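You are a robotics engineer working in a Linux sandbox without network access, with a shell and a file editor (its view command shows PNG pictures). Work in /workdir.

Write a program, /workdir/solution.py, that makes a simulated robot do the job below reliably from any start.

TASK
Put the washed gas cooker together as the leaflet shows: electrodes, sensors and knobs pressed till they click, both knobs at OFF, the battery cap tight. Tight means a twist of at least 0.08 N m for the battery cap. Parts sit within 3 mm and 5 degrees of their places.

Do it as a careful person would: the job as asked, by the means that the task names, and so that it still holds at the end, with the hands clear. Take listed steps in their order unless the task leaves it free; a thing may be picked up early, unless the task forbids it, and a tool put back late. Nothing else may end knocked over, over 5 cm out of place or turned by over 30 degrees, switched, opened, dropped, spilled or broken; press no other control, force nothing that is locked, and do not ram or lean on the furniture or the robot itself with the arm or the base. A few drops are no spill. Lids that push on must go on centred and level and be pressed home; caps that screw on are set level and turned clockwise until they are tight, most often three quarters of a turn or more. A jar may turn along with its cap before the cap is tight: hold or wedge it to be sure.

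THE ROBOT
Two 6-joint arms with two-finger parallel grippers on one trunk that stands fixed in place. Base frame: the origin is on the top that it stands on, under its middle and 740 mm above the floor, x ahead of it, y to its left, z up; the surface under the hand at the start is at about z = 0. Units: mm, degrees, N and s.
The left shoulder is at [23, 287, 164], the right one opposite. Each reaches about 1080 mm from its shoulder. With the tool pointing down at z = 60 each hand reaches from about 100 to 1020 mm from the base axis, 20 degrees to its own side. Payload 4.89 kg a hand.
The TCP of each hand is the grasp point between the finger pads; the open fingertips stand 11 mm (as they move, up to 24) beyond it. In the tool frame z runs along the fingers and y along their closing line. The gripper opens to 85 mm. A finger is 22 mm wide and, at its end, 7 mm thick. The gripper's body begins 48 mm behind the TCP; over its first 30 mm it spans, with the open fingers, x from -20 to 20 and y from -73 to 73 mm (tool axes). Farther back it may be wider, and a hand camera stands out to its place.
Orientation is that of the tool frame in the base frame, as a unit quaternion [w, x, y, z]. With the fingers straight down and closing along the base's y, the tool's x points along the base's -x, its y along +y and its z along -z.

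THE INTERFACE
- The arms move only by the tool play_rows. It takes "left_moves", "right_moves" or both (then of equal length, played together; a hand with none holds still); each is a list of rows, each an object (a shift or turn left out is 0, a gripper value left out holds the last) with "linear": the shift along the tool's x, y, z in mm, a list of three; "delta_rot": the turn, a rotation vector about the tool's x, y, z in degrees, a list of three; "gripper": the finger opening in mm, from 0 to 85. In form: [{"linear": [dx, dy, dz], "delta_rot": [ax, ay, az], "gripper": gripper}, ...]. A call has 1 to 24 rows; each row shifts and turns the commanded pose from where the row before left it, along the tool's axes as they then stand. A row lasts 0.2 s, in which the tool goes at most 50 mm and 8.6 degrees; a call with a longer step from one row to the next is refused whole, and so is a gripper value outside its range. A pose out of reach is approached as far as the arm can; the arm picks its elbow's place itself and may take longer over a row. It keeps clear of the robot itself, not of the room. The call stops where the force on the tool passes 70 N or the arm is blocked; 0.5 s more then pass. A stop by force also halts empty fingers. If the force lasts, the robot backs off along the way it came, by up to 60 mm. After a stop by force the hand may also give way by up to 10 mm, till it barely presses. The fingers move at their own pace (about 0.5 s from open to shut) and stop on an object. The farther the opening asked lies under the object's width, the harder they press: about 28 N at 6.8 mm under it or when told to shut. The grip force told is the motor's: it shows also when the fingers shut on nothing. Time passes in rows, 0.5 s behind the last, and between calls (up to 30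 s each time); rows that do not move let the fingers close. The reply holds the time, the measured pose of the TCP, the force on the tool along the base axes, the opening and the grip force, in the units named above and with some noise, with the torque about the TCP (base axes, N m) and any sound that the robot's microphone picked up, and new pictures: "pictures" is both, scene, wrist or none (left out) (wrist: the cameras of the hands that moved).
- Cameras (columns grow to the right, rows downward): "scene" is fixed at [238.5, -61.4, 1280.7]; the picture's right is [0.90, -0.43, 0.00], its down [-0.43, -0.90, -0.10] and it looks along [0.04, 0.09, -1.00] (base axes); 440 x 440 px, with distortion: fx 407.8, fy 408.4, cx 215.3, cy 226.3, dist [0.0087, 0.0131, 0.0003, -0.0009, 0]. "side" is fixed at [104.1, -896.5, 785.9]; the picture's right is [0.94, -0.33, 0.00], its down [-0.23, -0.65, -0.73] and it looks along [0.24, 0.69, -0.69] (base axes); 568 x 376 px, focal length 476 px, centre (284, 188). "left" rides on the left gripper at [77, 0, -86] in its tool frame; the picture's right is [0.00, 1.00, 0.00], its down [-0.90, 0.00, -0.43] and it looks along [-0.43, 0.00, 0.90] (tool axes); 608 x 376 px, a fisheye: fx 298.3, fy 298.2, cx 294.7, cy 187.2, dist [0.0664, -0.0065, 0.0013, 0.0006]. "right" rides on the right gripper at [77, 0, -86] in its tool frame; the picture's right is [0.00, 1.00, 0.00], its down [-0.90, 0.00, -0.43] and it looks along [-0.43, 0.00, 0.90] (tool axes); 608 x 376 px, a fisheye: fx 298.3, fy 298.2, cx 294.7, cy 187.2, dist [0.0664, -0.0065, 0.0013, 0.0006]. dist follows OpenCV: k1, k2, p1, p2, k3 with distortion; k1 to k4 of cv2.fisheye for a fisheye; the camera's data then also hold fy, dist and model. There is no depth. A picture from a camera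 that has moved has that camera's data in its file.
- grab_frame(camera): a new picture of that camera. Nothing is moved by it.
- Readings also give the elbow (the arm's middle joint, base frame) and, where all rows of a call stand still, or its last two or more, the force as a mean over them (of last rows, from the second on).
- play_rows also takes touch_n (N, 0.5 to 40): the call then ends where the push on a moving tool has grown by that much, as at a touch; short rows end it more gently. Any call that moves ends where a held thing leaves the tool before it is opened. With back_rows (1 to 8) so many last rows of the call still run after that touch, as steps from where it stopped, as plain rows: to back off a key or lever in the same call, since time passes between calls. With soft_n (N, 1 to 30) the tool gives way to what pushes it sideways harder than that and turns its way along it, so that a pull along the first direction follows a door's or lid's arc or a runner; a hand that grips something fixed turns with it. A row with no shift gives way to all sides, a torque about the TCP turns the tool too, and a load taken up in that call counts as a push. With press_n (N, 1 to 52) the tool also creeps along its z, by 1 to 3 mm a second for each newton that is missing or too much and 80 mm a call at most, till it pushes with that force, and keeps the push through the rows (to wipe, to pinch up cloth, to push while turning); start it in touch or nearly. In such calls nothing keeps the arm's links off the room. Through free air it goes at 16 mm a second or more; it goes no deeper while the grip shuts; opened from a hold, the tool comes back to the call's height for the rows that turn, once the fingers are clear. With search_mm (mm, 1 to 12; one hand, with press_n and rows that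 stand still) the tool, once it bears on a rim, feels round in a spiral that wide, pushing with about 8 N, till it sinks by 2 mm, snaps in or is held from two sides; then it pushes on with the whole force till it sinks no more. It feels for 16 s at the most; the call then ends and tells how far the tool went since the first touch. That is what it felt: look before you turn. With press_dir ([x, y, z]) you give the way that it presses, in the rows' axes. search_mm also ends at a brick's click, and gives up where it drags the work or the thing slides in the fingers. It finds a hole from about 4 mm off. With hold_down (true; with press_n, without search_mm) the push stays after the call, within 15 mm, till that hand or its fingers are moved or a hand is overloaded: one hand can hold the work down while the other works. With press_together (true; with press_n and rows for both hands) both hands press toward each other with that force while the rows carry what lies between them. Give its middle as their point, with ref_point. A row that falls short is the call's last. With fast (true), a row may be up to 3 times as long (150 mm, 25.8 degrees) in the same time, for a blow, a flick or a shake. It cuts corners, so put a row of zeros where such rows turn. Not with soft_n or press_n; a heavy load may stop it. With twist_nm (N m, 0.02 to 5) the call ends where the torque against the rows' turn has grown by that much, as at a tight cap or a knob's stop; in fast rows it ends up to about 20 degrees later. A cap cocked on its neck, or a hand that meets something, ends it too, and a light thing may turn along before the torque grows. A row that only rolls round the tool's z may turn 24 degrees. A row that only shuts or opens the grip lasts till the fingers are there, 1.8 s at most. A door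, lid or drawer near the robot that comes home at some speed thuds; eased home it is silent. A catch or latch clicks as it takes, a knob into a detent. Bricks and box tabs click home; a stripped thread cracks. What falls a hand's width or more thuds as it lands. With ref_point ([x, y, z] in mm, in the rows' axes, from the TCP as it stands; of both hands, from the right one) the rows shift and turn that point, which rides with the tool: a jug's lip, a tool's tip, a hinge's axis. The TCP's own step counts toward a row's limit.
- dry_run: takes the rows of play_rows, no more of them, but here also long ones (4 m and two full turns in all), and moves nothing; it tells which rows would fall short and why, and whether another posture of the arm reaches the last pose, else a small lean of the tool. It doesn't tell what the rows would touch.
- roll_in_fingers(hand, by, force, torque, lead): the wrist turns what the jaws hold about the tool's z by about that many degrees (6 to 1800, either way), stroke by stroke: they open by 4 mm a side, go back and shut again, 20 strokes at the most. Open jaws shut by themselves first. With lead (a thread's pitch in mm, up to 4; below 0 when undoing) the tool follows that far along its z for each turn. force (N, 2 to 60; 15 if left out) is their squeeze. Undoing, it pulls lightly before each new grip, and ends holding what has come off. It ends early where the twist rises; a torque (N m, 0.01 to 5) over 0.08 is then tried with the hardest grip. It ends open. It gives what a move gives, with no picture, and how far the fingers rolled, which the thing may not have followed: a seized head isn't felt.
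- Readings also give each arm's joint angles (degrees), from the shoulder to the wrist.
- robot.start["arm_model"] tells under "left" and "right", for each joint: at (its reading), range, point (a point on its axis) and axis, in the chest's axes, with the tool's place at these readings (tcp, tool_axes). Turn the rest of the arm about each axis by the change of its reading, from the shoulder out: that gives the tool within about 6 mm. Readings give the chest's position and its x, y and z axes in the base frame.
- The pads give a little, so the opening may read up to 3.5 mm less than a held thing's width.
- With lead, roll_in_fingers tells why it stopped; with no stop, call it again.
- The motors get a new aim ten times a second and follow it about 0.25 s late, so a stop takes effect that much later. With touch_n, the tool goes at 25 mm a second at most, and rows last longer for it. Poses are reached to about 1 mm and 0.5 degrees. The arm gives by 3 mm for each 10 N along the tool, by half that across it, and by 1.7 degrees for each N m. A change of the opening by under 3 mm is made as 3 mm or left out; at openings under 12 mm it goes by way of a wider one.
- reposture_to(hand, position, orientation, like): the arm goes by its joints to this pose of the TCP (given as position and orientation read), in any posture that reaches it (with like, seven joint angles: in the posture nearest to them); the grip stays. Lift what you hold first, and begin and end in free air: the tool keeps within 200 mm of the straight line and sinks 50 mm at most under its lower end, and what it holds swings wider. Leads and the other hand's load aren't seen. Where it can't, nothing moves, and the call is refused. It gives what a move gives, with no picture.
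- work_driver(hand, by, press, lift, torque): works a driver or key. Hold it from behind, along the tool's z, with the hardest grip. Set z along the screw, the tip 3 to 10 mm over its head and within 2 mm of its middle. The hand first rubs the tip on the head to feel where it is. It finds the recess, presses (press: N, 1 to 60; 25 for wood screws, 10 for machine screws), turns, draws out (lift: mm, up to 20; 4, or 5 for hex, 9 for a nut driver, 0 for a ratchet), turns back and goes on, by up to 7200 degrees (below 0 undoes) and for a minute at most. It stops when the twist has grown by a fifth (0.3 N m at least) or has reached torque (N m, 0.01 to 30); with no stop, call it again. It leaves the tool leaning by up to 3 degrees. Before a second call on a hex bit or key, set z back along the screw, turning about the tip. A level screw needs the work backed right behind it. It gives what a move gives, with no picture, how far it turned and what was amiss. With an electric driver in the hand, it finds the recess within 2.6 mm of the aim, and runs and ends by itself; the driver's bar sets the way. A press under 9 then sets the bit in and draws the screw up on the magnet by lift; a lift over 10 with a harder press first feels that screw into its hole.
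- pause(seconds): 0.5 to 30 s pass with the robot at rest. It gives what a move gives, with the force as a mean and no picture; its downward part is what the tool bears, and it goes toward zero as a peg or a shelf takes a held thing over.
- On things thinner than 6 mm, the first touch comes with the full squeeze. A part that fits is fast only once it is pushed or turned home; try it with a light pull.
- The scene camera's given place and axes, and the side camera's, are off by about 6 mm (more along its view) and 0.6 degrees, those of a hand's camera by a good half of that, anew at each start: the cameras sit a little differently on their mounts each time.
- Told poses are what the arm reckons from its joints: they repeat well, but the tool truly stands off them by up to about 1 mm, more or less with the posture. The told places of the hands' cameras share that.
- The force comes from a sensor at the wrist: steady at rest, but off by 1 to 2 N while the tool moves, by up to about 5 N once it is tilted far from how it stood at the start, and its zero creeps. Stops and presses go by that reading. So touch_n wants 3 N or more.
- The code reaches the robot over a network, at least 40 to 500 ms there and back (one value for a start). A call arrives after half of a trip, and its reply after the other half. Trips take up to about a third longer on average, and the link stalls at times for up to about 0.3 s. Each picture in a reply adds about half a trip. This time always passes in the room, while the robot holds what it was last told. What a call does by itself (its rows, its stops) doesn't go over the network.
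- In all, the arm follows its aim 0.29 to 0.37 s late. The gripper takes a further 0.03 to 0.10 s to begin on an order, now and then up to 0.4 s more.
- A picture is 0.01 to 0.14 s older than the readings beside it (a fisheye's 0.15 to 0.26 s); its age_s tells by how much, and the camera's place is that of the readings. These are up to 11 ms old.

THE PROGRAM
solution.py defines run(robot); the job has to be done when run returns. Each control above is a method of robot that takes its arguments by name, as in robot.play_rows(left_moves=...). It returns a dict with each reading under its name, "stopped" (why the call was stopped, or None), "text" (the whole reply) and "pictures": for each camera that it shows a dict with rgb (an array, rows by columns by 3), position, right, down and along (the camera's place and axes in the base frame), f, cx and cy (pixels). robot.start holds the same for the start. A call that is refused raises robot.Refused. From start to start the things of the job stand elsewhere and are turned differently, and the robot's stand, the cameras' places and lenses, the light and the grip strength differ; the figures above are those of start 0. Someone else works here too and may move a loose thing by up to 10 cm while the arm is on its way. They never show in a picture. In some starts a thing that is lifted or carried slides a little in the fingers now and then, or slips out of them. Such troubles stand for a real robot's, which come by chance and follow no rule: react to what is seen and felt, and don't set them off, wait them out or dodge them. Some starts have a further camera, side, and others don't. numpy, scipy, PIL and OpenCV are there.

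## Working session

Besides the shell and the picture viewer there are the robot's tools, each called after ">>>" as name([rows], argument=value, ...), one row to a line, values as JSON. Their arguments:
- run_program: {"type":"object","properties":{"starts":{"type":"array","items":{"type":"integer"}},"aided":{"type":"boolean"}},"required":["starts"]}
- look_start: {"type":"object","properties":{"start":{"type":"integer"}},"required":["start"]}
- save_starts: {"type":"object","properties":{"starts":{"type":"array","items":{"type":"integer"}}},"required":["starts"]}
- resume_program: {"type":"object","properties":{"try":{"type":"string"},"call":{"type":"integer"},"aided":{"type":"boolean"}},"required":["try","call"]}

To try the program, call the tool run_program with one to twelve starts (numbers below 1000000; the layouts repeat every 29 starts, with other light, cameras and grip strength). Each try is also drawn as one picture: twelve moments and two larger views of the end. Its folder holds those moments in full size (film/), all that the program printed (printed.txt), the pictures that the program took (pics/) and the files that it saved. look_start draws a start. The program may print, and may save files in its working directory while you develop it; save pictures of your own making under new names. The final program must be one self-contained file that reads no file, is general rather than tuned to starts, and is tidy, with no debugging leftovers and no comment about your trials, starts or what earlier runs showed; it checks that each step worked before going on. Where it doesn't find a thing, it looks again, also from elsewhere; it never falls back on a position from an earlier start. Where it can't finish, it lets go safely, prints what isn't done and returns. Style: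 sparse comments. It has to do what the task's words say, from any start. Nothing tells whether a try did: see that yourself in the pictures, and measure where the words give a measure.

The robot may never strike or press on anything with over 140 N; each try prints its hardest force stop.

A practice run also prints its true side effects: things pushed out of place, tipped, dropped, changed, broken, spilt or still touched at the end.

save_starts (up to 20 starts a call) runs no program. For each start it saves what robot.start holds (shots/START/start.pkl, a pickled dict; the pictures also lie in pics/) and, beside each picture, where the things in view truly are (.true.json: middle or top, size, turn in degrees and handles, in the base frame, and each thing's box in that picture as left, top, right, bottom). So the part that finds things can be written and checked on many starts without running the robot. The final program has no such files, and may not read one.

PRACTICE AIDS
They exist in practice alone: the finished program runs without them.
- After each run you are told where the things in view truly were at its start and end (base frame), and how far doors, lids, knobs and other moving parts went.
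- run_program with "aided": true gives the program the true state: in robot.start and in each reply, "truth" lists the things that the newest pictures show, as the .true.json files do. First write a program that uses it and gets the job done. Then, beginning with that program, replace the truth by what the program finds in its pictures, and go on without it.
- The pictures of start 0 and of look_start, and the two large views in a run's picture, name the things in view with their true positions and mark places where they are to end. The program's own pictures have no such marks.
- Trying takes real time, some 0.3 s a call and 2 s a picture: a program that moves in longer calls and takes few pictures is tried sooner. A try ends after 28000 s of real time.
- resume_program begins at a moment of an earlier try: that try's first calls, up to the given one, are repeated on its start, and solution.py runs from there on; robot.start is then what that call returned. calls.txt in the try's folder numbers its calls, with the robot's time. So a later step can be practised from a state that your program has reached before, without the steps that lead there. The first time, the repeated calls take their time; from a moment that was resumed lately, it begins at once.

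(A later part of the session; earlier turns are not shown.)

```bash
cd /workdir && python3 dev/story.py '023*'
```

```text
##### 023_start58
0 senso #34: Sr DROP | ex(291,-129,4 t90 0.61) Sr sd | Dr ok
3 elect #122: Sl DROP | ex(248,212,4 t90 0.64) Dl ok
15 bezel #283: Dr ok ex(361,-92,66 t0 0.52)
##### 023_start59
2 elect #75: Sl sd | Dl look0.4 ok
10 cap #197: Dl DROP | ex(418,-476,7 t0 0.79) Dr ok
16 batte #283: Dl ok?0.42 ex(398,104,105 t152 0.31) COMB(412,114,104 t83 0.2) COMB(288,122,25 t99 0.13)
##### 023_start61
3 elect #77: Sl sd | Dl <stop> | Dl ok
7 head #138: Dl look0.07 srch | Dl ok
11 cap #196: Dr DROP | ex(379,556,7 t180 0.68) Sl/t180>72 sd ex(315,508,7 t0 0.83) | Dl ok
##### 023_start62
0 senso #29: Dr seen0.54 ok pushT
2 elect #66: Dl CM seen0.55 ok pushT
3 elect #87: Dr CM ok
15 bezel #232: Dr pr-3.1 ok
##### 023_start63
4 ring #127: Dl ok ex(482,155,69 t0 0.53)
5 ring #142: Dl pr-3.9 ok
12 suppo #225: Dr pr6.2 sp1. ok ex(482,157,65 t0 0.63)
15 bezel #268: Dl pr-4.4 ok
##### 023_start64
0 senso #32: Dl pr-4.4 seen0.65 ok pushT
1 senso #51: Sr <stop> | Sr sd | Dr seen0.64 ok pushT
12 suppo #225: Dr DROP | ex(609,-466,3 t0 0.81) Dr ok
19 cap #319: Dr <it does not go home> | sd Dr ok
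##### 023_start65
1 senso #56: Sr look0.09 srch! ex(237,0,28 t51 0.26) COMB(247,9,20 t76 0.26) COMB(222,-14,2 t90 0.23) | srch! COMB COMB(339,-208,9 t114 0.31) COMB(487,223,10 t59 0.33) COMB(386,-207,4 t90 0.29) COMB(400,-206,6 t100 0.27) ex(574,114,61 t64 0.27) COMB(563,140,64 t98 0.12) COMB(308,-5,23 t100 0.25) ex(322,-86,70 t131 0.27) COMB(322,-86,72 t125 0.33) COMB(488,-88,75 t112 0.27) <it had to be sought> | srch! COMB COMB(409,221,4 t90 0.3
##### 023_start66
2 elect #77: Dl seen0.64 ok pushT
6 head #144: Dr <the arm cannot lift it> | Sr sd | Dr ok
8 ring #189: Dl DROP | ex(229,556,6 t0 0.69) Dl ok
9 ring #212: Dl DROP | ex(417,-378,6 t0 0.71) Dl pr5.1 sp5.3 pr4.7 sp5. pr5. sp4.8 <it does not go home> | sd Dl ok
##### 023_start67
  missing ['flame sensor'] 16
1 senso #65: Sl sd | Dl pr-5.3 seen0.67 ok pushT
2 elect #94: Sl sd | Dl pr-4.2 seen0.56 ok pushT
3 elect #123: Sl sd | Dl seen0.65 ok pushT
4 ring #152: Dl ok ex(478,604,69 t0 0.5) COMB(478,604,69 t0 0.51)
5 ring #173: Dl pr7.3 DROP sp-3.9 <slip> | ex(478,397,69 t0 0.5) COMB(477,397,69 t0 0.5)
6 head #195: Dl look0.06 srch | Dl ok
7 head #211: Dl DROP | ex(161,1009,10 t0 0.69) Dl ok
12 suppo #279: Dl pr6.3 sp2.8 ok ex(476,603,65 t0 0.69)
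13 suppo #296: Dl DROP | ex(527,824,4 t0 0.73) Dl ok
19 cap #383: Dl DROP | ex(354,500,78 t0 0.85) Dl sp6. sp12.4 sp12.6 <it does not go home> | sd Dl look0.22 srch! ex(328,640,77 t82 0.21) COMB(360,637,79 t68 0.21) | srch <it had to be sought> | Dl sp9. sp9.1 sp9.1 <it does not go home> | sd Dl sp7.5 <slip> | ex(372,465,73 t0 0.69) Dl sp8.3 ok?0.13
##### 023_start68
0 senso #31: Sl sd | Dl seen0.78 ok pushT
2 elect #88: Dl seen0.73 ok pushT
4 ring #136: Sl sd | Dl ok ex(489,-4,69 t0 0.5) COMB(489,-4,69 t0 0.5)
5 ring #167: Dl pr-3.3 ok
6 head #180: Dr STOP <stop> | Dr ok
7 head #193: Dl <stop> | Dl ok
9 ring #217: Dr ok?0.42 ex(484,-209,88 t0 0.42) COMB(484,-208,89 t0 0.58)
19 cap #349: Dr <it does not go home> | sd Dr ok
##### 023_start71
15 bezel #268: Dl <the arm cannot lift it> | Dl ok
##### 023_start73
0 senso #33: Dl seen0.79 ok pushT
1 senso #57: STOP
```

```bash
cd /workdir && for r in 61 64 68; do echo "#### $r"; grep -n -B7 -A5 -E "stopped on its way|passes|blocked" runs/023_start$r/debug.txt | cut -c1-260 | head -60; done
```

```text
#### 61
76-  at [-0.2  0.6  0.6] [ 0.4 -0.1  0.7]
77-  shut [-0.2  0.6  0.6] [0.1 0.2 0.3] 8.7
78-  lifted [ 0.4 -0.2 -0.9] 8.7 50
79-   #86 play_rows {'touch_n': 3} stopped in row 12 (left hand): the force on the tool changed by as much as was asked; the commanded pose now l 
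80-  set down [ 0.2 -0.2 -0.2] [ 0.1 -0.3  1.1] 8.7
81-== 3 spark electrode 1 # 88 321.9
82-  plan direct left [ 490. -277.    4.] tilt 90 1.7 9 55 [-40. 150.   9.] 14.9 [495. -76.  68.] 0
83:spark electrode: the left arm was stopped on its way
84-== 3 spark electrode 2 # 90 327.2
85-  plan direct left [ 490. -277.    4.] tilt 90 1.7 9 55 [-40. 150.   9.] 14.9 [495. -76.  68.] 0
86-   #91 play_rows {'pictures': 'wrist'} stopped in row 3 (left hand): the force on the tool passed its limit at 70 N (the readings are from after the  
87-  look [ 504.4 -270.3    4.4] [1.5 0.8] 0.67 [1.08 0.51] False
88-   #94 play_rows {'touch_n': 3} stopped in row 16 (left hand): the force on the tool changed by as much as was asked; the commanded pose now l 
--
196-== 11 small burner cap 0 # 196 617.5
197-  plan direct right [415. 542.   7.] tilt 0 8.0 44 55 [-93. 121.  27.] 17.2 [474. -99.  87.] 0
198-  look [415.1 541.8  -0. ] [0.4 0. ] 0.86  False
199-  at [-0.  -0.3  0.2] [ 0.7 -0.2  0. ]
200-  shut [-0.3 -0.3  0.2] [ 1.  -0.2 -0.2] 45.0
201-  lifted [ 1.2 -0.2 -1.8] 45.0 49
202-   #202 play_rows {'pictures': 'wrist'} stopped in row 3 (right hand): the held thing left the tool; the commanded pose is now the measured one 
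203:small burner cap: the right arm was stopped on its way
204-== 11 small burner cap 1 # 202 631.1
205-  LOST at [429. 531.  61.]
206-  hunt examine small burner cap [429. 531.  61.] 4 # 214 cpu 46
207-  fallen? [379. 556.   7.] tilt 180 0.68 [  0.69   2.4    0.93   1.67 -21.82   0.     0.  ]
208-  fallen? [428. 628.  23.] tilt 105 0.2 [ 0.22  1.78  0.92  0.13 -1.7   0.    0.  ]
#### 64
41-   #49 play_rows {'touch_n': 4} stopped in row 7 (left hand): the force on the tool changed by as much as was asked; the commanded pose now li 
42-  on top [ 0.6 -0.1  2.1] [ 0.4 -0.7  1.5]
43-   #50 play_rows {'press_n': 32, 'press_dir': [-0.0014163937574645752, 0.0024486807332438415, 0.9999959988876908]} None {'heard': 'snap'}
44-  pushed [ 1.1 -0.7  0.5] [-3.8  0.5 31. ] True
45-== 1 flame sensor 0 # 51 205.9
46-  plan shift right [  95. -135.    4.] tilt 90 0.0 9 55 [-171.   56.    0.] 34.1 [170.  37.   4.] 90
47-   #52 play_rows {} None {'left hand out of reach, approached as far as the arm can': "row 21 (row 21: the arm can't take that pose from this posture; short by 46.0 mm and 5.0 degrees)"}
48:flame sensor: the left arm was stopped on its way
49-== 1 flame sensor 1 # 52 212.8
50-  plan shift right [  95. -135.    4.] tilt 90 0.0 9 55 [-171.   56.    0.] 34.1 [170.  37.   4.] 90
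51-  look [  81.7 -125.2    4.4] [0.1 0.4] 0.58 [0.98 0.47] False
52-   #58 play_rows {'touch_n': 3} stopped in row 14 (right hand): the force on the tool changed by as much as was asked; the commanded pose now  
53-  at [-0.2 -0.3  0.1] [0.4 0.2 1.3]
#### 68
162-  cooker [-0.8 -0.4  0.7] [-0.05  0.01 -0.11] 0.62 0.33
163-  down [ 0.  -0.1 -3.2] [-0.6  0.2  1.4] 6.3 False
164-  pressed [ 0.   0.  -3.3] [-1.2  1.1  5.5] 6.3 False
165-  cooker [-0.2 -0.1  0.5] [-0.06  0.04 -0.17] 0.56 0.47
166-  seated [1.3 1.9 0.9] [-0.  0. -0.] 0.45 0.49
167-== 6 large burner head 0 # 180 629.7
168-  plan direct right [ 308. -619.   10.] tilt 0 5.5 58 55 [131. 100. -25.] 23.3 [489.  -3.  68.] 0
169:   #181 play_rows {} stopped in row 23 (left hand): the arm was blocked (forearm on something outside); the commanded pose is now t {'the left forearm leant on something, up to 413 N': ''}
170:large burner head: the left arm was stopped on its way
171-== 6 large burner head 1 # 181 635.5
172-  plan direct right [ 308. -619.   10.] tilt 0 5.5 58 55 [131. 100. -25.] 23.3 [489.  -3.  68.] 0
173-   #182 play_rows {} None {'the left forearm leant on something, up to 4 N': ''}
174-  look [ 308.2 -618.5   -0. ] [0.5 0. ] 0.62  False
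175-  at [-0.5  0.2 -0.2] [1.4 1.6 0.3]
--
181-  down [0.3 0.  0.4] [1.6 0.  2.1] 58.1 False
182-  pressed [0.3 0.  0.3] [ 1.6 -0.5  3.7] 58.1 False
183-  cooker [0.2 0.4 0.1] [-0.    0.01 -0.33] 0.61 0.38
184-  seated [-0.2 -0.1  0.3] [-0.  0. -0.] 0.62 0.61
185-== 7 small burner head 0 # 193 666.6
186-  plan direct left [237. 285.  10.] tilt 0 3.0 44 55 [ -22. -167.   -2.] 23.5 [ 485. -209.   68.] 0
187-   #195 play_rows {} None {'left hand out of reach, approached as far as the arm can': "row 9 (row 9: the arm would meet the robot's body; short by 29.0 mm and 6.0 degrees)"}
188:small burner head: the left arm was stopped on its way
189-== 7 small burner head 1 # 195 675.0
190-  plan direct left [237. 285.  10.] tilt 0 3.0 44 55 [ -22. -167.   -2.] 19.5 [ 485. -209.   68.] 0
191-  look [236.7 284.6   0. ] [0.6 0. ] 0.81  False
192-  at [0.  0.5 0.1] [0.3 1.2 0.1]
193-  shut [0.1 0.6 0. ] [0.1 1.1 0.4] 44.6
```

```bash
cd /workdir && sed -n '/== 19/,$p' runs/023_start67/debug.txt | cut -c1-200 | grep -v "fallen?" | head -150
```

```text
== 19 battery cap 0 # 383 1269.1
  plan direct left [206. 353.  12.] tilt 0 20.0 28 55 [ -57. -138.  -16.] 32.7 [354. 500.  62.] 0
  look [206.4 353.4   0. ] [0.5 0. ] 0.96  False
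  at [-0.2  0.6  0.4] [0.9 1.5 0.1]
  shut [-0.3  0.7  0.4] [1.  1.6 0.4] 28.4
  lifted [ 0.8  1.8 -0.1] 28.4 50
  in hand [ 0.5  0.3 -0.1] 0.98 slid [ 0.6  0.2 -1. ] 0.98 28.4
  cooker [-0.5  0.4 -0.2] [ 0.   -0.    0.33] 0.75 0.09
   #392 play_rows {'touch_n': 4} stopped in row 7 (left hand): the force on the tool changed by as much as was asked; the commanded pose now li 
  down [0.1 0.2 5.6] [-2.   1.  -0.3] 28.4 False
  pressed [0.  0.2 5.5] [-2.7  0.4  2.3] 28.4 False
   #394 roll_in_fingers {'hand': 'left', 'force': 15, 'by': 720, 'torque': 0.18, 'lead': 1.5} the twist at the wrist rose to the torque asked for {'fingers rolled': 1.0, 'strokes': 2}
  rolled 99.9 1.0 the twist at the wrist rose to the torque asked for
   #395 roll_in_fingers {'hand': 'left', 'force': 15, 'by': -361.0, 'torque': 0.6, 'lead': -1.5} the grip shut on nothing {'fingers rolled': -59.0, 'strokes': 2}
   #397 play_rows {} stopped in row 3 (left hand): the held thing left the tool; the commanded pose is now the measured one 
battery cap: it slipped out of the fingers
== 19 battery cap 1 # 399 1362.2
  LOST at [354. 500. 106.]
  hunt examine battery cap [354. 500. 106.] 4 # 405 cpu 237
  plan direct left [354. 500.  78.] tilt 0 0.0 28 55 [-55. 171.   0.] 16.9 [354. 500.  62.] 0
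  look [353.9 500.8  66.1] [0.5 0. ] 0.89  False
  at [-0.1 -0.2 -0.3] [ 0.5 -0.1  0.8]
  shut [ 0.  -0.7 -0.5] [ 0.9 -0.4  0.5] 28.1
   #410 play_rows {'touch_n': 10} stopped in row 3 (left hand): the force on the tool changed by as much as was asked; the commanded pose now li 
  lifted [ 0.2 -0.1  0.4] 28.1 0
  in hand [-0.2 -0.5 -0. ] 0.21 slid [-0.2  0.  -6.5] 0.22 28.4
  cooker [-0.   0.1 -0. ] [ 0.   -0.   -0.05] 0.15 0.09
   #413 play_rows {'touch_n': 4} stopped in row 4 (left hand): the force on the tool changed by as much as was asked; the commanded pose now li 
  down [-0.1  0.  12.1] [0.5 0.1 2.2] 28.4 False
  pressed [-0.   0.1 11.8] [-0.1 -0.5  6.2] 28.4 False
  in hand [ 0.1 -0.6  0.1] 0.14 slid [-0.1 -0.2 -6.4] 0.19 28.4
   #416 play_rows {'press_n': 9, 'press_dir': [-0.0030158849280800502, -0.0033040650406504068, 0.9999899937460912], 'search_mm': 3} None {'the left tool went since the first touch': [-1.1, 3.6, -5.7]}
  searched [-0.9  4.   6. ] [0.6 1.  7.2] 28.4 False
   #417 roll_in_fingers {'hand': 'left', 'force': 15, 'by': 720, 'torque': 0.18, 'lead': 1.5} the grip shut on nothing {'fingers rolled': 151.0, 'strokes': 3}
  rolled 97.4 151.0 the grip shut on nothing
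   #418 roll_in_fingers {'hand': 'left', 'force': 15, 'by': 720, 'torque': 0.18, 'lead': 1.5} None {'fingers rolled': 720.0, 'strokes': 5}
  rolled 96.7 720.0 None
   #419 roll_in_fingers {'hand': 'left', 'force': 15, 'by': 720, 'torque': 0.18, 'lead': 1.5} None {'fingers rolled': 720.0, 'strokes': 5}
  rolled 96.5 720.0 None
   #420 roll_in_fingers {'hand': 'left', 'force': 15, 'by': 720, 'torque': 0.18, 'lead': 1.5} None {'fingers rolled': 720.0, 'strokes': 5}
  rolled 95.1 720.0 None
   #421 roll_in_fingers {'hand': 'left', 'force': 15, 'by': 720, 'torque': 0.18, 'lead': 1.5} None {'fingers rolled': 720.0, 'strokes': 5}
  rolled 93.9 720.0 None
   #422 roll_in_fingers {'hand': 'left', 'force': 15, 'by': 720, 'torque': 0.18, 'lead': 1.5} None {'fingers rolled': 720.0, 'strokes': 5}
  rolled 94.7 720.0 None
   #423 roll_in_fingers {'hand': 'left', 'force': 15, 'by': -1800, 'torque': 0.6, 'lead': -1.5} it has come off its thread and is still held {'fingers rolled': -300.0, 'strokes': 2}
  in hand [-0.6  0.  -0.3] 0.18 slid [ 0.2 -0.1 -1.6] 0.3 13.6
  cooker [-0.  -0.6  0.1] [ 0.   -0.   -0.03] 0.17 0.09
   #430 play_rows {'touch_n': 4} stopped in row 3 (left hand): the force on the tool changed by as much as was asked; the commanded pose now li 
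  down [ 0.6 -0.4 13.9] [ 0.5 -0.1  0.8] 13.6 False
  pressed [ 0.1 -1.  12.6] [-0.1 -0.7  3.5] 13.6 False
  in hand [ 0. -0. -0.] 0.36 slid [ 0.1 -0.  -5.8] 0.19 13.6
   #433 play_rows {'press_n': 9, 'press_dir': [-0.004129855455059074, 0.0047898323558675454, 0.9999800006999758], 'search_mm': 3} None {'the left tool went since the first touch': [2.8, 0.8, 0.0]}
  searched [ 2.6 -0.1 12.4] [-1.1  1.8  8.6] 13.6 False
  in hand [0.1 0.3 0. ] 0.25 slid [-0.   0.3 -6.5] 0.21 13.6
  cooker [0.  0.1 0.1] [ 0.   -0.   -0.02] 0.11 0.09
   #437 play_rows {'touch_n': 4} stopped in row 3 (left hand): the force on the tool changed by as much as was asked; the commanded pose now li 
  down [ 0.3 -0.6 12.9] [ 0.3 -0.3  1.2] 13.6 False
  pressed [ 0.4 -0.6 12.8] [-0.2 -0.3  3.6] 13.6 False
  in hand [0.1 0.1 0. ] 0.35 slid [ 0.1  0.  -5.8] 0.21 13.6
   #440 play_rows {'press_n': 9, 'press_dir': [0.0011458957234891627, 0.0025857646954127174, 0.9999960003639671], 'search_mm': 3} None {'the left tool went since the first touch': [3.5, 0.7, -0.1]}
  searched [ 4.   0.3 12.6] [-1.3  1.5  8.4] 13.6 False
battery cap: it does not go home
== 19 battery cap 2 # 441 1768.3
   #444 play_rows {'touch_n': 3} stopped in row 3 (left hand): the force on the tool changed by as much as was asked; the commanded pose now li 
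  set down [-0.4 -0.2 12.2] [ 0.5 -0.3  2.3] 13.6
  plan direct left [230. 760.  12.] tilt 0 0.0 28 55 [-127.  127.    0.] 13.5 [354. 500.  62.] 0
  look [229.6 762.2   0. ] [2.2 0. ] 0.22  False
  missing ['battery cap'] 3
  hunt examine battery cap [230. 760.  12.] 4 # 455 cpu 247
  hunt verify battery cap [328. 640.  77.] 8 # 460 cpu 254
== 19 battery cap 3 # 460 1831.6
  found battery cap [272. 507.  12.] 0 0.38
  missing [] 17
battery cap: it had to be sought
== 19 battery cap 4 # 486 1945.8
  plan direct left [272. 507.  12.] tilt 0 15.0 28 55 [   0. -168.    0.] 31.9 [354. 500.  62.] 0
  look [272.6 506.6   0. ] [0.9 0. ] 0.87  False
  at [ 0.2 -0.3  0.4] [0.3 0.1 0.4]
  shut [ 0.2 -0.3  0.4] [0.5 0.  0.7] 28.1
  lifted [0.3 0.4 0.2] 28.1 50
  in hand [0.1 0.6 0.4] 0.93 slid [0.1 0.5 0.4] 0.91 28.1
  cooker [-0.5  0.3  0. ] [-0.    0.    0.04] 0.17 0.09
   #496 play_rows {'touch_n': 4} stopped in row 5 (left hand): the force on the tool changed by as much as was asked; the commanded pose now li 
  down [ 0.  -0.   8.8] [0.  0.5 1.2] 28.1 False
  pressed [0.  0.1 8.7] [-0.4 -0.1  3.8] 28.1 False
  in hand [-0.1  0.   0.3] 0.93 slid [-0.1 -0.   0.2] 0.93 28.1
   #499 play_rows {'press_n': 9, 'press_dir': [-0.2057639330366603, 0.00296673023945751, 0.9785971604153422], 'search_mm': 3} None {'the left tool went since the first touch': [-0.4, -3.0, -0.2]}
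  searched [-0.5 -2.8  9. ] [2.6 0.3 7.9] 28.1 False
  in hand [-0.  0. -0.] 0.91 slid [ 0.1 -0.  -0.2] 0.88 28.1
  cooker [-0.4 -0.4 -0.2] [ 0.    0.   -0.05] 0.18 0.09
   #503 play_rows {'touch_n': 4} stopped in row 6 (left hand): the force on the tool changed by as much as was asked; the commanded pose now li 
  down [ 0.7 -0.1  9.1] [-0.2  0.4  1.3] 28.1 False
  pressed [ 0.7 -0.1  9.1] [-0.7  0.   3.6] 28.1 False
  in hand [ 0. -0.  0.] 0.85 slid [ 0.1 -0.1 -0.2] 0.83 28.1
   #506 play_rows {'press_n': 9, 'press_dir': [-0.2034479106931987, -0.002733392343704108, 0.9790819558141534], 'search_mm': 3} None {'the left tool went since the first touch': [2.6, 1.1, -0.1]}
  searched [3.4 1.1 9.1] [-1.9  1.4  9.1] 28.1 False
  in hand [-0.1  0.  -0.1] 0.91 slid [ 0.1 -0.  -0.4] 0.91 28.1
  cooker [-0.2 -0.1 -0. ] [0.   0.   0.02] 0.18 0.08
   #512 play_rows {'touch_n': 4} stopped in row 6 (left hand): the force on the tool changed by as much as was asked; the commanded pose now li 
  down [0.4 0.8 9.1] [0.1 0.2 1.2] 28.1 False
  pressed [0.3 0.9 9. ] [-0.3  0.1  3.5] 28.1 False
  in hand [0.  0.  0.1] 0.86 slid [ 0.1 -0.  -0. ] 0.84 28.1
   #515 play_rows {'press_n': 9, 'press_dir': [-0.21051915683521166, -0.001432211967371172, 0.9775886831251027], 'search_mm': 3} None {'the left tool went since the first touch': [0.5, -2.7, -0.1]}
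  searched [ 1.2 -2.2  9.1] [2.1 1.8 8.4] 28.1 False
battery cap: it does not go home
== 19 battery cap 5 # 516 2047.4
   #519 play_rows {'touch_n': 3} stopped in row 9 (left hand): the force on the tool changed by as much as was asked; the commanded pose now li 
  set down [-0.4 -0.2  0.8] [-0.2  0.4  1.6] 28.1
  plan direct left [150. 640.  12.] tilt 0 15.0 28 55 [ 137. -105.   14.] 25.5 [354. 500.  62.] 0
  look [149.8 639.6   0. ] [0.5 0. ] 0.85  False
  at [-0.7 -0.1  0.1] [-0.1 -0.5  0.8]
  shut [-0.6 -0.1 -0. ] [ 0.  -0.6  1. ] 28.4
  lifted [ 0.1 -0.4  0.4] 28.4 50
  in hand [0.2 0.6 0.4] 0.91 slid [0.2 0.5 0.4] 0.91 28.4
  cooker [-0.4  0.2  0. ] [ 0.   -0.   -0.05] 0.16 0.09
   #531 play_rows {'touch_n': 4} stopped in row 6 (left hand): the force on the tool changed by as much as was asked; the commanded pose now li 
  down [-0.6  0.4  8.9] [-0.4  0.4  1. ] 28.4 False
  pressed [-0.6  0.4  8.8] [-0.9 -0.2  3.7] 28.4 False
  in hand [-0.1 -0.1  0.2] 0.91 slid [-0.  -0.   0.1] 0.91 28.4
   #534 play_rows {'press_n': 9, 'press_dir': [-0.2090848136102076, -0.004443332499374522, 0.977887415561671], 'search_mm': 3} None {'the left tool went since the first touch': [-1.7, 1.6, -1.6]}
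  searched [-2.   1.8  7.5] [-5.4 -3.   7.9] 28.4 False
   #535 roll_in_fingers {'hand': 'left', 'force': 15, 'by': 720, 'torque': 0.18, 'lead': 1.5} the grip shut on nothing {'fingers rolled': 160.0, 'strokes': 2}
  rolled 98.0 160.0 the grip shut on nothing
   #536 roll_in_fingers {'hand': 'left', 'force': 15, 'by': 720, 'torque': 0.18, 'lead': 1.5} the jaws are shut, and hold nothing {'fingers rolled': 0.0, 'strokes': 0}
  rolled 98.0 0.0 the jaws are shut, and hold nothing
   #537 roll_in_fingers {'hand': 'left', 'force': 15, 'by': -520.0, 'torque': 0.6, 'lead': -1.5} the jaws are shut, and hold nothing {'fingers rolled': 0.0, 'strokes': 0}
battery cap: it slipped out of the fingers
== 19 battery cap 6 # 540 2135.2
  LOST at [354. 500. 106.]
  hunt examine battery cap [354. 500. 106.] 4 # 546 cpu 267
  plan direct left [372. 465.  73.] tilt 0 0.0 28 55 [-125.  130.    0.] 14.8 [354. 500.  62.] 0
  look [372.1 465.   61.5] [0.4 0. ] 0.92  False
  at [-0.4  0.2 -0.6] [0.  0.5 0.7]
  shut [-0.4  0.2 -0.6] [0.3 0.7 1. ] 28.8
  lifted [0.5 0.1 0.7] 28.8 49
  in hand [-0.5 -0.3  0.7] 0.91 slid [-0.5 -0.1 -4.5] 0.33 28.8
  cooker [-0.1 -0.2 -0.1] [ 0.    0.   -0.02] 0.14 0.09
   #554 play_rows {'touch_n': 4} stopped in row 6 (left hand): the force on the tool changed by as much as was asked; the commanded pose now li 
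  down [0.4 0.6 8.8] [0.3 0.3 1.5] 28.8 False
  pressed [0.5 0.6 8.8] [ 0.1 -0.2  3.8] 28.8 False
  in hand [ 0.1 -0.2  0.4] 0.85 slid [ 0.  -0.2  0.3] 0.85 28.8
   #557 play_rows {'press_n': 9, 'press_dir': [0.0, -0.0, 1.0000000000000002], 'search_mm': 3} None {'the left tool went since the first touch': [2.9, -1.0, -0.4]}
  searched [ 3.3 -0.8  8.3] [-0.4  1.9  6.2] 28.8 False
   #558 roll_in_fingers {'hand': 'left', 'force': 15, 'by': 720, 'torque': 0.18, 'lead': 1.5} the grip shut on nothing {'fingers rolled': 691.0, 'strokes': 7}
  rolled 114.0 691.0 the grip shut on nothing
   #559 roll_in_fingers {'hand': 'left', 'force': 15, 'by': 720, 'torque': 0.18, 'lead': 1.5} the jaws are shut, and hold nothing {'fingers rolled': 0.0, 'strokes': 0}
  rolled 114.0 0.0 the jaws are shut, and hold nothing
  cooker [ 0.3 -1.  -0. ] [ 0.  -0.  -0.1] 0.16 0.15
  seated [-0.8 -0.2  0.1] [-0. -0.  0.] 0.13 0.16
```

```bash
cd /workdir && cat src/d_parts.py
```

```text
# ---------------------------------------------------------------- the cooker and its parts
# The cooker's frame lies in the middle of its plate, x to the rear, y to the left.

def tube(bore, radius, height):
    return Shape((bore, 0), (radius, 0), (radius, height), (bore, height))


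def facing(yaw, lean=0.0, roll=0.0):
    """A hand that points down. Its camera trails the heading yaw; a positive lean lifts the camera."""
    return turn(Z, yaw) @ turn(X, roll) @ turn(Y, lean) @ DOWN


@dataclass
class Hold:
    """A way to grip a part: the tool's pose in the part's frame.

    The hand comes along its fingers from back mm away. Shutting may shift the part: the tool then has the pose shut."""
    pose: np.ndarray
    width: float
    opening: float
    cost: float = 0
    shut: np.ndarray = None
    back: float = 0

    @property
    def carrying(self):
        return replace(self, pose=self.pose if self.shut is None else self.shut,
                       opening=min(self.opening, self.width + 13, self.width * 2.5))

    def turned(self, T, cost=0):
        return replace(self, pose=T @ self.pose, shut=T @ self.carrying.pose, cost=self.cost + cost)


@dataclass(eq=False)
class Kind:
    """A round part. The fingers reach down its widest wall to the height reach; entry is the depth of its seat."""
    name: str
    colour: str
    shape: Shape
    reach: float
    entry: float
    push: float = 6
    turns = np.arange(0, 360, 15)
    look_back = 55
    drop = 0
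    round = True

    @property
    def clicks(self):
        return self.push >= 20

    @property
    def thickness(self):
        """What lies between the fingers."""
        return 2 * self.shape.radius if self.shape.bore < 30 else 5

    @property
    def wall(self):
        """The heights between which the part is widest."""
        heights = self.shape.profile[self.shape.profile[:, 0] > self.shape.radius - 1.5, 1]
        return heights.min(), heights.max()

    @property
    def reversal(self):
        """Turns the part upside down about the middle of its widest wall."""
        return shift(z=sum(self.wall)) @ turn(X, 180)

    def edges(self, eye):
        return self.shape.edges(eye)

    def outline(self, eye):
        edges = self.edges(eye)
        return edges[edges[:, 2] > 0.45 * self.shape.height] if eye[2] > 2 * norm(eye[:2]) else edges

    def skin(self, eye):
        """Points on the surface that show the part's colour."""
        p = self.shape.profile
        if abs(eye[2]) < 0.4 * norm(eye[:2]):
            return compass(heading_of(eye) + np.arange(-35, 36, 5)) * self.shape.radius + Z * np.mean(self.wall)
        areas = (p[:, 0] ** 2 - np.roll(p[:, 0], -1) ** 2) * np.sign(eye[2])
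        return circle(*(p + np.roll(p, -1, 0))[areas.argmax()] / 2, count=24)[:, :3]

    def patches(self, eye, lying):
        return [(self.colour, self.skin(eye))]

    def corners(self):
        return self.shape.corners

    def surface(self):
        return self.shape.surface

    def hull(self):
        r, h = self.shape.radius, self.shape.height
        return np.vstack([circle(r, z, count=int(max(6, r / 2)))[:, :3] for z in (0, h)])

    def pieces(self):
        """Convex pieces that together cover the part."""
        if self.shape.bore < 30:
            return [self.hull()]
        return [np.vstack([compass([a, a + 22.5]) * r + z * Z for r, z in self.shape.profile])
                for a in np.arange(0, 360, 22.5)]

    def bears(self, T, xy):
        return norm(xy - T[:2, 3]) < self.shape.radius

    def posts(self, T):
        """The part as obstacles."""
        if tilt_of(T) < 4:
            return self.upright_posts(T)
        return [(x, y, 0, 3, z) for x, y, z in apply(T, self.corners())]

    def upright_posts(self, T):
        return self.shape.posts(T[:3, 3])

    def laid(self, T):
        """The part in the attitude T with its middle over the origin and its lowest point at z = 0."""
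        x, y, _ = apply(T, Z * self.shape.height / 2)
        return shift(-x, -y, -apply(T, self.corners())[:, 2].min()) @ T

    def restings(self):
        return [shift()]

    def tumblings(self):
        """Attitudes that stand for all in which the part may lie after a fall, by their tilt."""
        return {tilt: [self.laid(turn(Z, yaw) @ turn(Y, -tilt)) for yaw in np.arange(count) * 360 / count]
                for tilt, count in ((0, 1), (14, 6), (28, 10), (45, 12), (66, 16), (90, 16))}

    def alikes(self, T):
        """The poses that have much the same outline, the likeliest first."""
        return [T, T @ self.reversal]

    def across(self, reach, lean, room=13):
        width = 2 * self.shape.radius
        corner = np.sign(lean) * np.interp(abs(lean), (0, 12, 22, 42, 55), (0, 3, 7, 7, 9))
        drop = (11 - abs(corner)) * np.sin(np.radians(abs(lean)))
        pose = shift(z=reach + drop) @ facing(0, lean) @ shift(x=corner, z=-fingertip(width))
        return Hold(pose, width, min(width + room, 85), abs(lean) / 4)

    def holds(self, thing):
        """Grips that serve to fit the part."""
        holds = [self.across(self.reach, lean) for lean in (0, 12, 22, 32, 42, -12, -22, -32)]
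        return holds[:1] + [hold.turned(shift(), 12 * (self in (KNOB, BATTERY_CAP))) for hold in holds[1:]]

    def shifting_holds(self, thing, rng=None):
        """Grips that only lift the part out of a tight place, or turn it over."""
        low, high = self.wall
        holds = [self.across(reach, lean, room).turned(shift(), cost + (13 - room) / 2)
                 for reach, cost in ((low + 1.2, 0), (max(high - 9, low + 2.5), 3), (high - 3.5, 9))
                 for lean in (0, 22, -22, 42, -42, 60, -52) for room in (13, 6)]
        return [hold.turned(self.reversal) for hold in holds] if thing.overturned else holds


class SpillRing(Kind):
    """Too wide for the jaws; it hangs level when the pads lie flat on its sloping wall."""
    look_back = 85
    drop = 4.5

    @property
    def reversal(self):
        return shift(z=self.shape.height) @ turn(X, 180)

    def pinch(self, roll, depth):
        """A hand that rolls less than the wall slopes gets deeper; the ring then swings until its wall lies flat."""
        width = 5 + (41 - roll) / 5.5
        pose = shift(y=-self.shape.radius, z=14.2) @ facing(0, roll=roll) @ shift(y=width / 2 - 0.7, z=depth - fingertip(5))
        shut = shift(y=1.35 - self.shape.radius, z=14.2) @ facing(0, roll=41) @ shift(z=depth - fingertip(5))
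        return [Hold(pose @ T, 5, width + 7.5, cost, shut @ T) for T, cost in ((shift(), 0), (turn(Z, 180), 1))]

    def holds(self, thing):
        return self.pinch(8, 12)

    def shifting_holds(self, thing, rng=None):
        middle = shift(y=-(self.shape.bore + 8.4), z=7.4)
        if thing.overturned:
            return [hold.turned(middle @ turn(X, 180) @ inverse(middle)) for hold in self.pinch(41, 7)]
        return self.holds(thing) + [hold.turned(shift(), cost) for roll, depth, cost in (
            (-5, 11, 4), (22, 10, 6), (8, 8.5, 12), (35, 7.5, 14)) for hold in self.pinch(roll, depth)]


class PanSupport(Kind):
    """A ring with four fins; it is gripped by one of them."""
    turns = np.arange(0, 360, 90)
    look_back = 120
    round = False

    def edges(self, eye):
        edges = [self.shape.edges(eye - 10.5 * Z) + np.r_[10.5 * Z, 0, 0, 0]]
        for yaw in self.turns:
            T = turn(Z, yaw)
            near = 2.55 * np.sign(apply(inverse(T), eye)[1])
            edges.append(moved(T, np.vstack([
                segment((31, -near, 58.3), (75, -near, 58.3)), segment((31, near, 46.8), (65, near, 46.8)),
                segment((30.5, -2, 58.3), (30.5, 2, 58.3), 1.3), segment((75.3, -2, 58.3), (75.3, 2, 58.3), 1.3)])))
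        return np.vstack(edges)

    def skin(self, eye):
        return super().skin(eye) + 10.5 * Z

    def corners(self):
        fins = [compass(self.turns) * r + z * Z for r, z in [(72, 0), (75, 38)] + [(r, 58) for r in range(31, 76, 11)]]
        return np.vstack(fins + [super().corners() + 10.5 * Z])

    def surface(self):
        return self.corners()

    def hull(self):
        return np.vstack([circle(76, 10, count=32)[:, :3]] + [compass(self.turns) * 74 + z * Z for z in (0, 58)])

    def pieces(self):
        fin = [(x, y, z) for y in (-3, 3) for x, z in ((30, 46), (30, 59), (76, 59), (76, 46))]
        leg = list(itertools.product((65, 76), (-3, 3), (0, 59)))
        return ([piece + 10.5 * Z for piece in super().pieces()]
                + [apply(turn(Z, yaw), piece) for yaw in self.turns for piece in (fin, leg)])

    def upright_posts(self, T):
        fins = apply(T, [out * r for out in compass(self.turns) for r in range(33, 76, 8)])
        return [(*T[:2, 3], 67, 76, T[2, 3] + 18)] + [(x, y, 0, 4.5, z + 59) for x, y, z in fins]

    def restings(self):
        return [turn(Z, yaw) for yaw in range(0, 90, 6)]

    def alikes(self, T):
        return [T @ turn(Z, yaw) for yaw in range(0, 90, 10)]

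    def holds(self, thing):
        return [Hold(shift(x=-43, z=self.reach) @ facing(yaw, lean) @ shift(z=-fingertip(5)), 5, 20, cost)
                for yaw, lean, cost in ((0, 0, 0), (180, 0, 2), (0, 20, 5), (0, -20, 5), (180, 20, 6), (180, -20, 6))]

    def shifting_holds(self, thing, rng=None):
        return self.holds(thing) + [Hold(shift(x=-60, z=47) @ facing(yaw, lean) @ shift(z=-fingertip(5)), 5, 20, 9)
                                    for yaw in (0, 180) for lean in (0, 45, -45)]


class Rod(Kind):
    """A slim part. Lying (x up), it is gripped with a leaning hand, so that it can be stood up."""

    def skin(self, eye, heights=(17, 20, 23, 26)):
        spots = compass(heading_of(eye) + np.array([-25, 0, 25])) * self.shape.radius
        return np.vstack([spots + Z * z for z in heights])

    def patches(self, eye, lying):
        top = circle(self.shape.radius * 0.7, self.shape.profile[:, 1][-4], count=12)[:, :3]
        flank = [(self.colour, self.skin(eye))] * int(eye[2] < 5 * norm(eye[:2]))
        return flank + [('white' if self is BATTERY else self.colour, top)] * int(eye[2] > 2 * norm(eye[:2]))

    def posts(self, T):
        if tilt_of(T) < 20:
            return self.upright_posts(T)
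        spots = apply(T, np.outer(np.linspace(0.1, 0.9, 6) * self.shape.height, Z))
        return [(x, y, 0, self.shape.radius, z + self.shape.radius) for x, y, z in spots]

    def restings(self):
        return [self.laid(turn(Z, yaw) @ LYING) for yaw in range(0, 360, 15)] + [shift()] * (self is BATTERY)

    def tumblings(self):
        return {tilt: [self.laid(turn(Z, yaw) @ turn(Y, tilt - 90) @ LYING) for yaw in np.arange(count) * 360 / count]
                for tilt, count in ((0, 1), (42, 12), (68, 24), (90, 24))}

    def alikes(self, T):
        return super().alikes(T) if tilt_of(T) > 25 else [T]

    def holds(self, thing):
        if not thing.lying:
            return super().holds(thing)
        r, holds = self.shape.radius, []
        for lean in (30, 25, 36, 42, 20):
            along = self.reach + min(1.8 * r / np.tan(np.radians(lean)), 19.5)
            pose = shift(0.5 - r, 0, along) @ inverse(LYING) @ facing(180, -lean) @ shift(x=-11, z=-fingertip(2 * r))
            holds.append(Hold(pose, 2 * r, 2 * r + 9, abs(lean - 30) / 3))
        return holds

    def lying_hold(self, yaw, lean, aside, room=9):
        """A grip whose closing line is turned by yaw from across the part. The part lies aside of the pads' middle."""
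        r, length, askew = self.shape.radius, self.shape.height, abs(wrap(yaw, 180))
        (cos, sin, _), (upright, slanted, _) = compass([askew, lean])
        width = 2 * r if askew <= 45 else length * sin
        opening = max(2 * r, min(length, 22 / max(cos, 0.1)) * sin + 2 * r * cos * (askew < 70)) + room
        depth = (r - 0.5 - 11 * abs(slanted) + aside * slanted) / upright
        pose, shut = (shift(z=length * (0.56 if askew < 45 else 0.5)) @ inverse(LYING) @ facing(a, lean)
                      @ shift(x=aside, z=depth - fingertip(width))
                      for a in (yaw, yaw - wrap(yaw, 180) * (askew <= 45)))
        cost = np.interp(askew, (0, 30, 45, 60, 75, 90), (0, 3, 12, 14, 6, 5)) + abs(lean) / 5 + (9 - room)
        return Hold(pose, width, opening, cost + abs(aside - 7 * np.sign(lean)) / 2, shut)

    def shifting_holds(self, thing, rng=None):
        """A lying part may be lifted across its width, by its ends, or askew. With rng, the grips are drawn at
        random from all that would do."""
        if not thing.lying:
            return super().shifting_holds(thing)
        askew = [(0, 0), (0, 5), (15, 7), (30, 7), (42, 7), (55, 7)]
        across = askew + [(0, 12), (15, 0), (30, 12)]
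        by_ends = [(0, 0), (0, 4.5), (0, 8), (10, 5), (10, -2), (25, 7), (42, 8), (55, 8)]
        styles = {0: across, 15: askew, 30: askew, 45: askew[:4], 60: askew[:2], 75: askew[:2], 90: by_ends}
        grips = [(yaw, *style) for yaw in range(0, 360, 15) for lean, aside in styles[abs(wrap(yaw, 180))]
                 for style in {(lean, aside), (-lean, -aside)}]
        if rng:
            yaws = np.r_[rng.uniform(0, 360, 1500), rng.normal(90, 5, 400), rng.normal(270, 5, 400)]
            drawn = np.column_stack([yaws, rng.normal(0, 16, len(yaws)), rng.uniform(-14, 14, len(yaws))])
            grips = [(*grip, 5.5) for grip in drawn if self.grasps(*grip)]
        holds = [self.lying_hold(*grip) for grip in grips]
        return holds + [hold.turned(shift(x=self.shape.radius - 2), 10) for hold in holds if thing.perched]

    def grasps(self, yaw, lean, aside):
        """Whether both pads would meet the lying part."""
        askew = abs(wrap(yaw, 180))
        swing = np.cos(np.radians(askew)) * self.shape.height / 2 * (askew > 45)
        lift = 11 * abs(np.sin(np.radians(lean))) - (aside - swing * np.sign(lean)) * np.sin(np.radians(lean))
        return abs(aside) + swing < (14 - askew / 6 if askew <= 45 else 10) and lift < self.shape.radius - 1.5


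class Battery(Rod):
    """Blue, with a white band at its plus end, which belongs on top."""

    def edges(self, eye):
        band = circle(self.shape.radius, 34)
        return np.vstack([super().edges(eye), band[np.sum(band[:, :2] * (eye - band[:, :3])[:, :2], 1) > norm(eye)]])

    def patches(self, eye, lying):
        if lying:
            return [('bright blue', self.skin(eye, (6, 13, 20, 27))), ('white', self.skin(eye, (39, 42, 45)))]
        return super().patches(eye, lying)


class Rack(Kind):
    round = False

    def restings(self):
        return [turn(Z, yaw) for yaw in range(-90, 90, 3)]

    def bears(self, T, xy):
        return np.all(np.abs((xy - T[:2, 3]) @ T[:2, :2]) < (18, 90), -1)

    def skin(self, eye):
        return np.array([(x, y, 17.8) for x in (-11, 11) for y in range(-80, 81, 20)])

    def hull(self):
        return np.array(list(itertools.product((-18, 18), range(-90, 91, 45), (0, 17.8))))

    def edges(self, eye):
        corners = [(18, 90, 17.8), (-18, 90, 17.8), (-18, -90, 17.8), (18, -90, 17.8)]
        return np.vstack([segment(a, b, 5) for a, b in zip(corners, np.roll(corners, 1, 0))]
                         + [circle(2.5, 17.8, (0, y), 10) for y in RACK_HOLES])

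    def upright_posts(self, T):
        return [(x, y, 0, 7, 18) for x, y, _ in apply(T, [(x, y, 0) for x in (-11.5, 0, 11.5)
                                                          for y in np.linspace(-84, 84, 21)])]


# Redness, yellowness and lightness against the table's wood: the usual values and their spread.
COLOURS = {'navy': ((-0.17, -0.39, -1.05), (0.06, 0.1, 0.35)), 'black': ((-0.1, -0.19, -0.8), (0.06, 0.08, 0.35)),
           'grey': ((-0.12, -0.21, 0.1), (0.06, 0.08, 0.4)), 'white': ((-0.1, -0.17, 0.3), (0.06, 0.08, 0.3)),
           'brass': ((0.04, 0.26, 0), (0.09, 0.2, 0.45)), 'copper': ((0.26, 0.1, -0.25), (0.11, 0.13, 0.4)),
           'red': ((0.8, -0.1, -0.5), (0.35, 0.2, 0.5)), 'wood': ((0.08, 0.03, 0), (0.08, 0.1, 0.4)),
           'blue': ((-0.2, -0.3, -0.85), (0.17, 0.22, 0.35)), 'bright blue': ((-0.5, -0.5, -0.5), (0.2, 0.15, 0.4))}
PLANES = np.array([4, 8, 13, 18, 24, 50, 58, 66, 70, 75, 80, 85, 112, 120])
LYING = turn(Z, 180) @ turn(Y, -90)
PINS = SENSOR, ELECTRODE = [
    Rod(name, colour, Shape((0, 0), (2.1, 0), (2.1, 9), (4.4, 9), (4.4, 28), (tip, 28), (tip, 33), (0, 33)), 12.5, 9, 24)
    for name, colour, tip in (('flame sensor', 'copper', 1.8), ('spark electrode', 'white', 1.2))]
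BATTERY = Battery('battery', 'blue', Shape((0, 0), (7, 0), (7, 48.7), (2.5, 48.7), (2.5, 50), (0, 50)), 40, 42)
BATTERY_CAP = Kind('battery cap', 'red', tube(0, 14.1, 23.8), 8, 11, 4)
BEZEL = Kind('knob bezel', 'grey', Shape((9, 0), (26.4, 0), (26.2, 7), (9, 8.1)), 1.2, 9)
KNOB = Kind('gas knob', 'black', Shape((0, 0), (19.1, 0), (17.7, 23.7), (0, 23.7)), 8, 15, 24)
PAN_SUPPORT = PanSupport('pan support', 'black', tube(67.6, 75.5, 7), 43, 8)
RACK = Rack('rack', 'wood', tube(0, 18, 18), 0, 0)
RACK_HOLES = (-72, -36, 36, 72)


class Burner:
    def __init__(self, size, y, grown):
        self.centre = np.array([40, y, 0])
        g = grown
        self.disc = Shape((0, 0), (38.8 + g, 0), (38.8 + g, 5.1), (10, 6), (10, 15), (8.4, 17), (0, 17))
        self.sockets = [self.centre + compass(a) * (31.45 + g) for a in (-45, 45)]
        self.cups = self.centre + compass([0, 90, 180, 270]) * 72
        self.stem = np.array([-83, y, 0])
        self.spill_ring = SpillRing(f'{size} spill ring', 'navy', Shape(
            (40.25 + g, 1), (46 + g, 0), (55.9 + g, 14.2), (53.5 + g, 14.2)), 0, 42)
        collar = [(21, 14.7), (20.8, 20.2), (18.2, 20.4), (18.2, 15), (10.9, 15)] if g else [
            (13.5, 14.5), (13.4, 19.8), (11.2, 20)]
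        self.head = Kind(f'{size} burner head', 'grey', Shape(
            (10.9, 0), (21.9 + g, 0), (21.9 + g, 14.6), *collar), 3, 12)
        self.flame_ring = Kind(f'{size} flame ring', 'brass', Shape(
            (14.4 + g, 0), (22 + g, 0), (22 + g, 11.5), (15.3 + g, 11)), 2, 7)
        self.cap = Kind(f'{size} burner cap', 'black', Shape(
            (0, 0), (13 + g, 0), (13 + g, 6.5), (22 + g, 6.5), (22 + g, 14), (0, 14)), 7.5, 8)


BURNERS = [Burner('large', 103, 7.05), Burner('small', -103, 0)]
PLATE = np.array([(130, 209.7, 0), (-130, 209.7, 0), (-130, -209.7, 0), (130, -209.7, 0)])
PLATE_HEIGHT = 61.5
PLATE_RIM = np.vstack([segment(a, b, 6) for a, b in zip(PLATE, np.roll(PLATE, 1, 0))])
BODY = np.vstack([PLATE_RIM[:, :3], PLATE_RIM[:, :3] - PLATE_HEIGHT * Z])
SOCKET, CUP, BATTERY_TUBE = tube(2.6, 5.8, 15.4), tube(6.2, 8.2, 6.6), tube(7.7, 10, 8.1)
STEM = Shape((0, 0), (8.35, 0), (8.35, 6.2), (3, 8), (3, 23.5), (0, 23.5))
FITTINGS = [(BATTERY_TUBE, np.array([-83, 0, 0]))] + [
    fitting for b in BURNERS for fitting in [(b.disc, b.centre), (STEM, b.stem)]
    + [(SOCKET, p) for p in b.sockets] + [(CUP, p) for p in b.cups]]


def cooker_edges(eye):
    return np.vstack([PLATE_RIM] + [circle(3, 0, (-116.3, b.centre[1])) for b in BURNERS]
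                     + [shape.edges(eye - p) + np.r_[p, 0, 0, 0] for shape, p in FITTINGS])


@dataclass(eq=False)
class Seat:
    """Where a part belongs, in the cooker's frame."""
    kind: Kind
    pose: np.ndarray
    thing: object = None


def seats():
    """All places, in the leaflet's order."""
    out = [Seat(kind, frame(b.sockets[i] + 6.5 * Z)) for i, kind in enumerate((SENSOR, ELECTRODE)) for b in BURNERS]
    for name, z in (('spill_ring', 0), ('head', 6), ('flame_ring', 20.6), ('cap', 25.6)):
        out += [Seat(getattr(b, name), frame(b.centre + z * Z)) for b in BURNERS]
    out += [Seat(PAN_SUPPORT, frame(b.centre)) for b in BURNERS]
    out += [Seat(BEZEL, frame(b.stem)) for b in BURNERS] + [Seat(BATTERY, shift(-83, 0, -29.5))]
    return out + [Seat(KNOB, frame(b.stem + 9.6 * Z, 180 * Z)) for b in BURNERS] + [Seat(BATTERY_CAP, shift(-83, 0, 0))]


@dataclass(eq=False)
class Thing:
    kind: Kind
    pose: np.ndarray
    score: float = 1
    seated: bool = False
    doubted: bool = False
    fast: bool = False
    pushed: bool = False

    @property
    def lying(self):
        return isinstance(self.kind, Rod) and 25 < tilt_of(self.pose) < 155

    @property
    def overturned(self):
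        return not self.lying and tilt_of(self.pose) > 112

    @property
    def perched(self):
        """Whether it rests askew or on something else."""
        if self.lying:
            return self.middle[2] > self.kind.shape.radius + 3
        return tilt_of(self.pose) > 7

    @property
    def middle(self):
        return apply(self.pose, Z * self.kind.shape.height / 2)

    def beside(self, other):
        return norm((other.middle - self.middle)[:2]) < 9 + min(self.kind.shape.radius, other.kind.shape.radius) / 3

    def sits_at(self, goal):
        D = inverse(goal) @ self.pose
        turned = abs(wrap(heading_of(D[:3, 0]), 90 if self.kind is PAN_SUPPORT else 360))
        if turned > 5 and self.kind in (PAN_SUPPORT, KNOB):
            return False
        aside = inverse(goal)[:3] @ np.r_[self.middle, 1] - Z * self.kind.shape.height / 2
        return norm(aside[:2]) < 2.7 and abs(aside[2]) < 3 and tilt_of(D) < (9 if self.kind in PINS else 4.5)

    def edges(self, eye):
        """A slim part that stands in the rack shows only what is above it."""
        edges = self.kind.edges(eye)
        racked = isinstance(self.kind, Rod) and not self.lying and 2 < self.pose[2, 3] < 12
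        return edges[edges[:, 2] + self.pose[2, 3] > 17.5] if racked else edges

    def turned(self):
        """The poses that look alike, or nearly."""
        return [self.pose] if self.lying else [self.pose @ turn(Z, a) for a in self.kind.turns]
```

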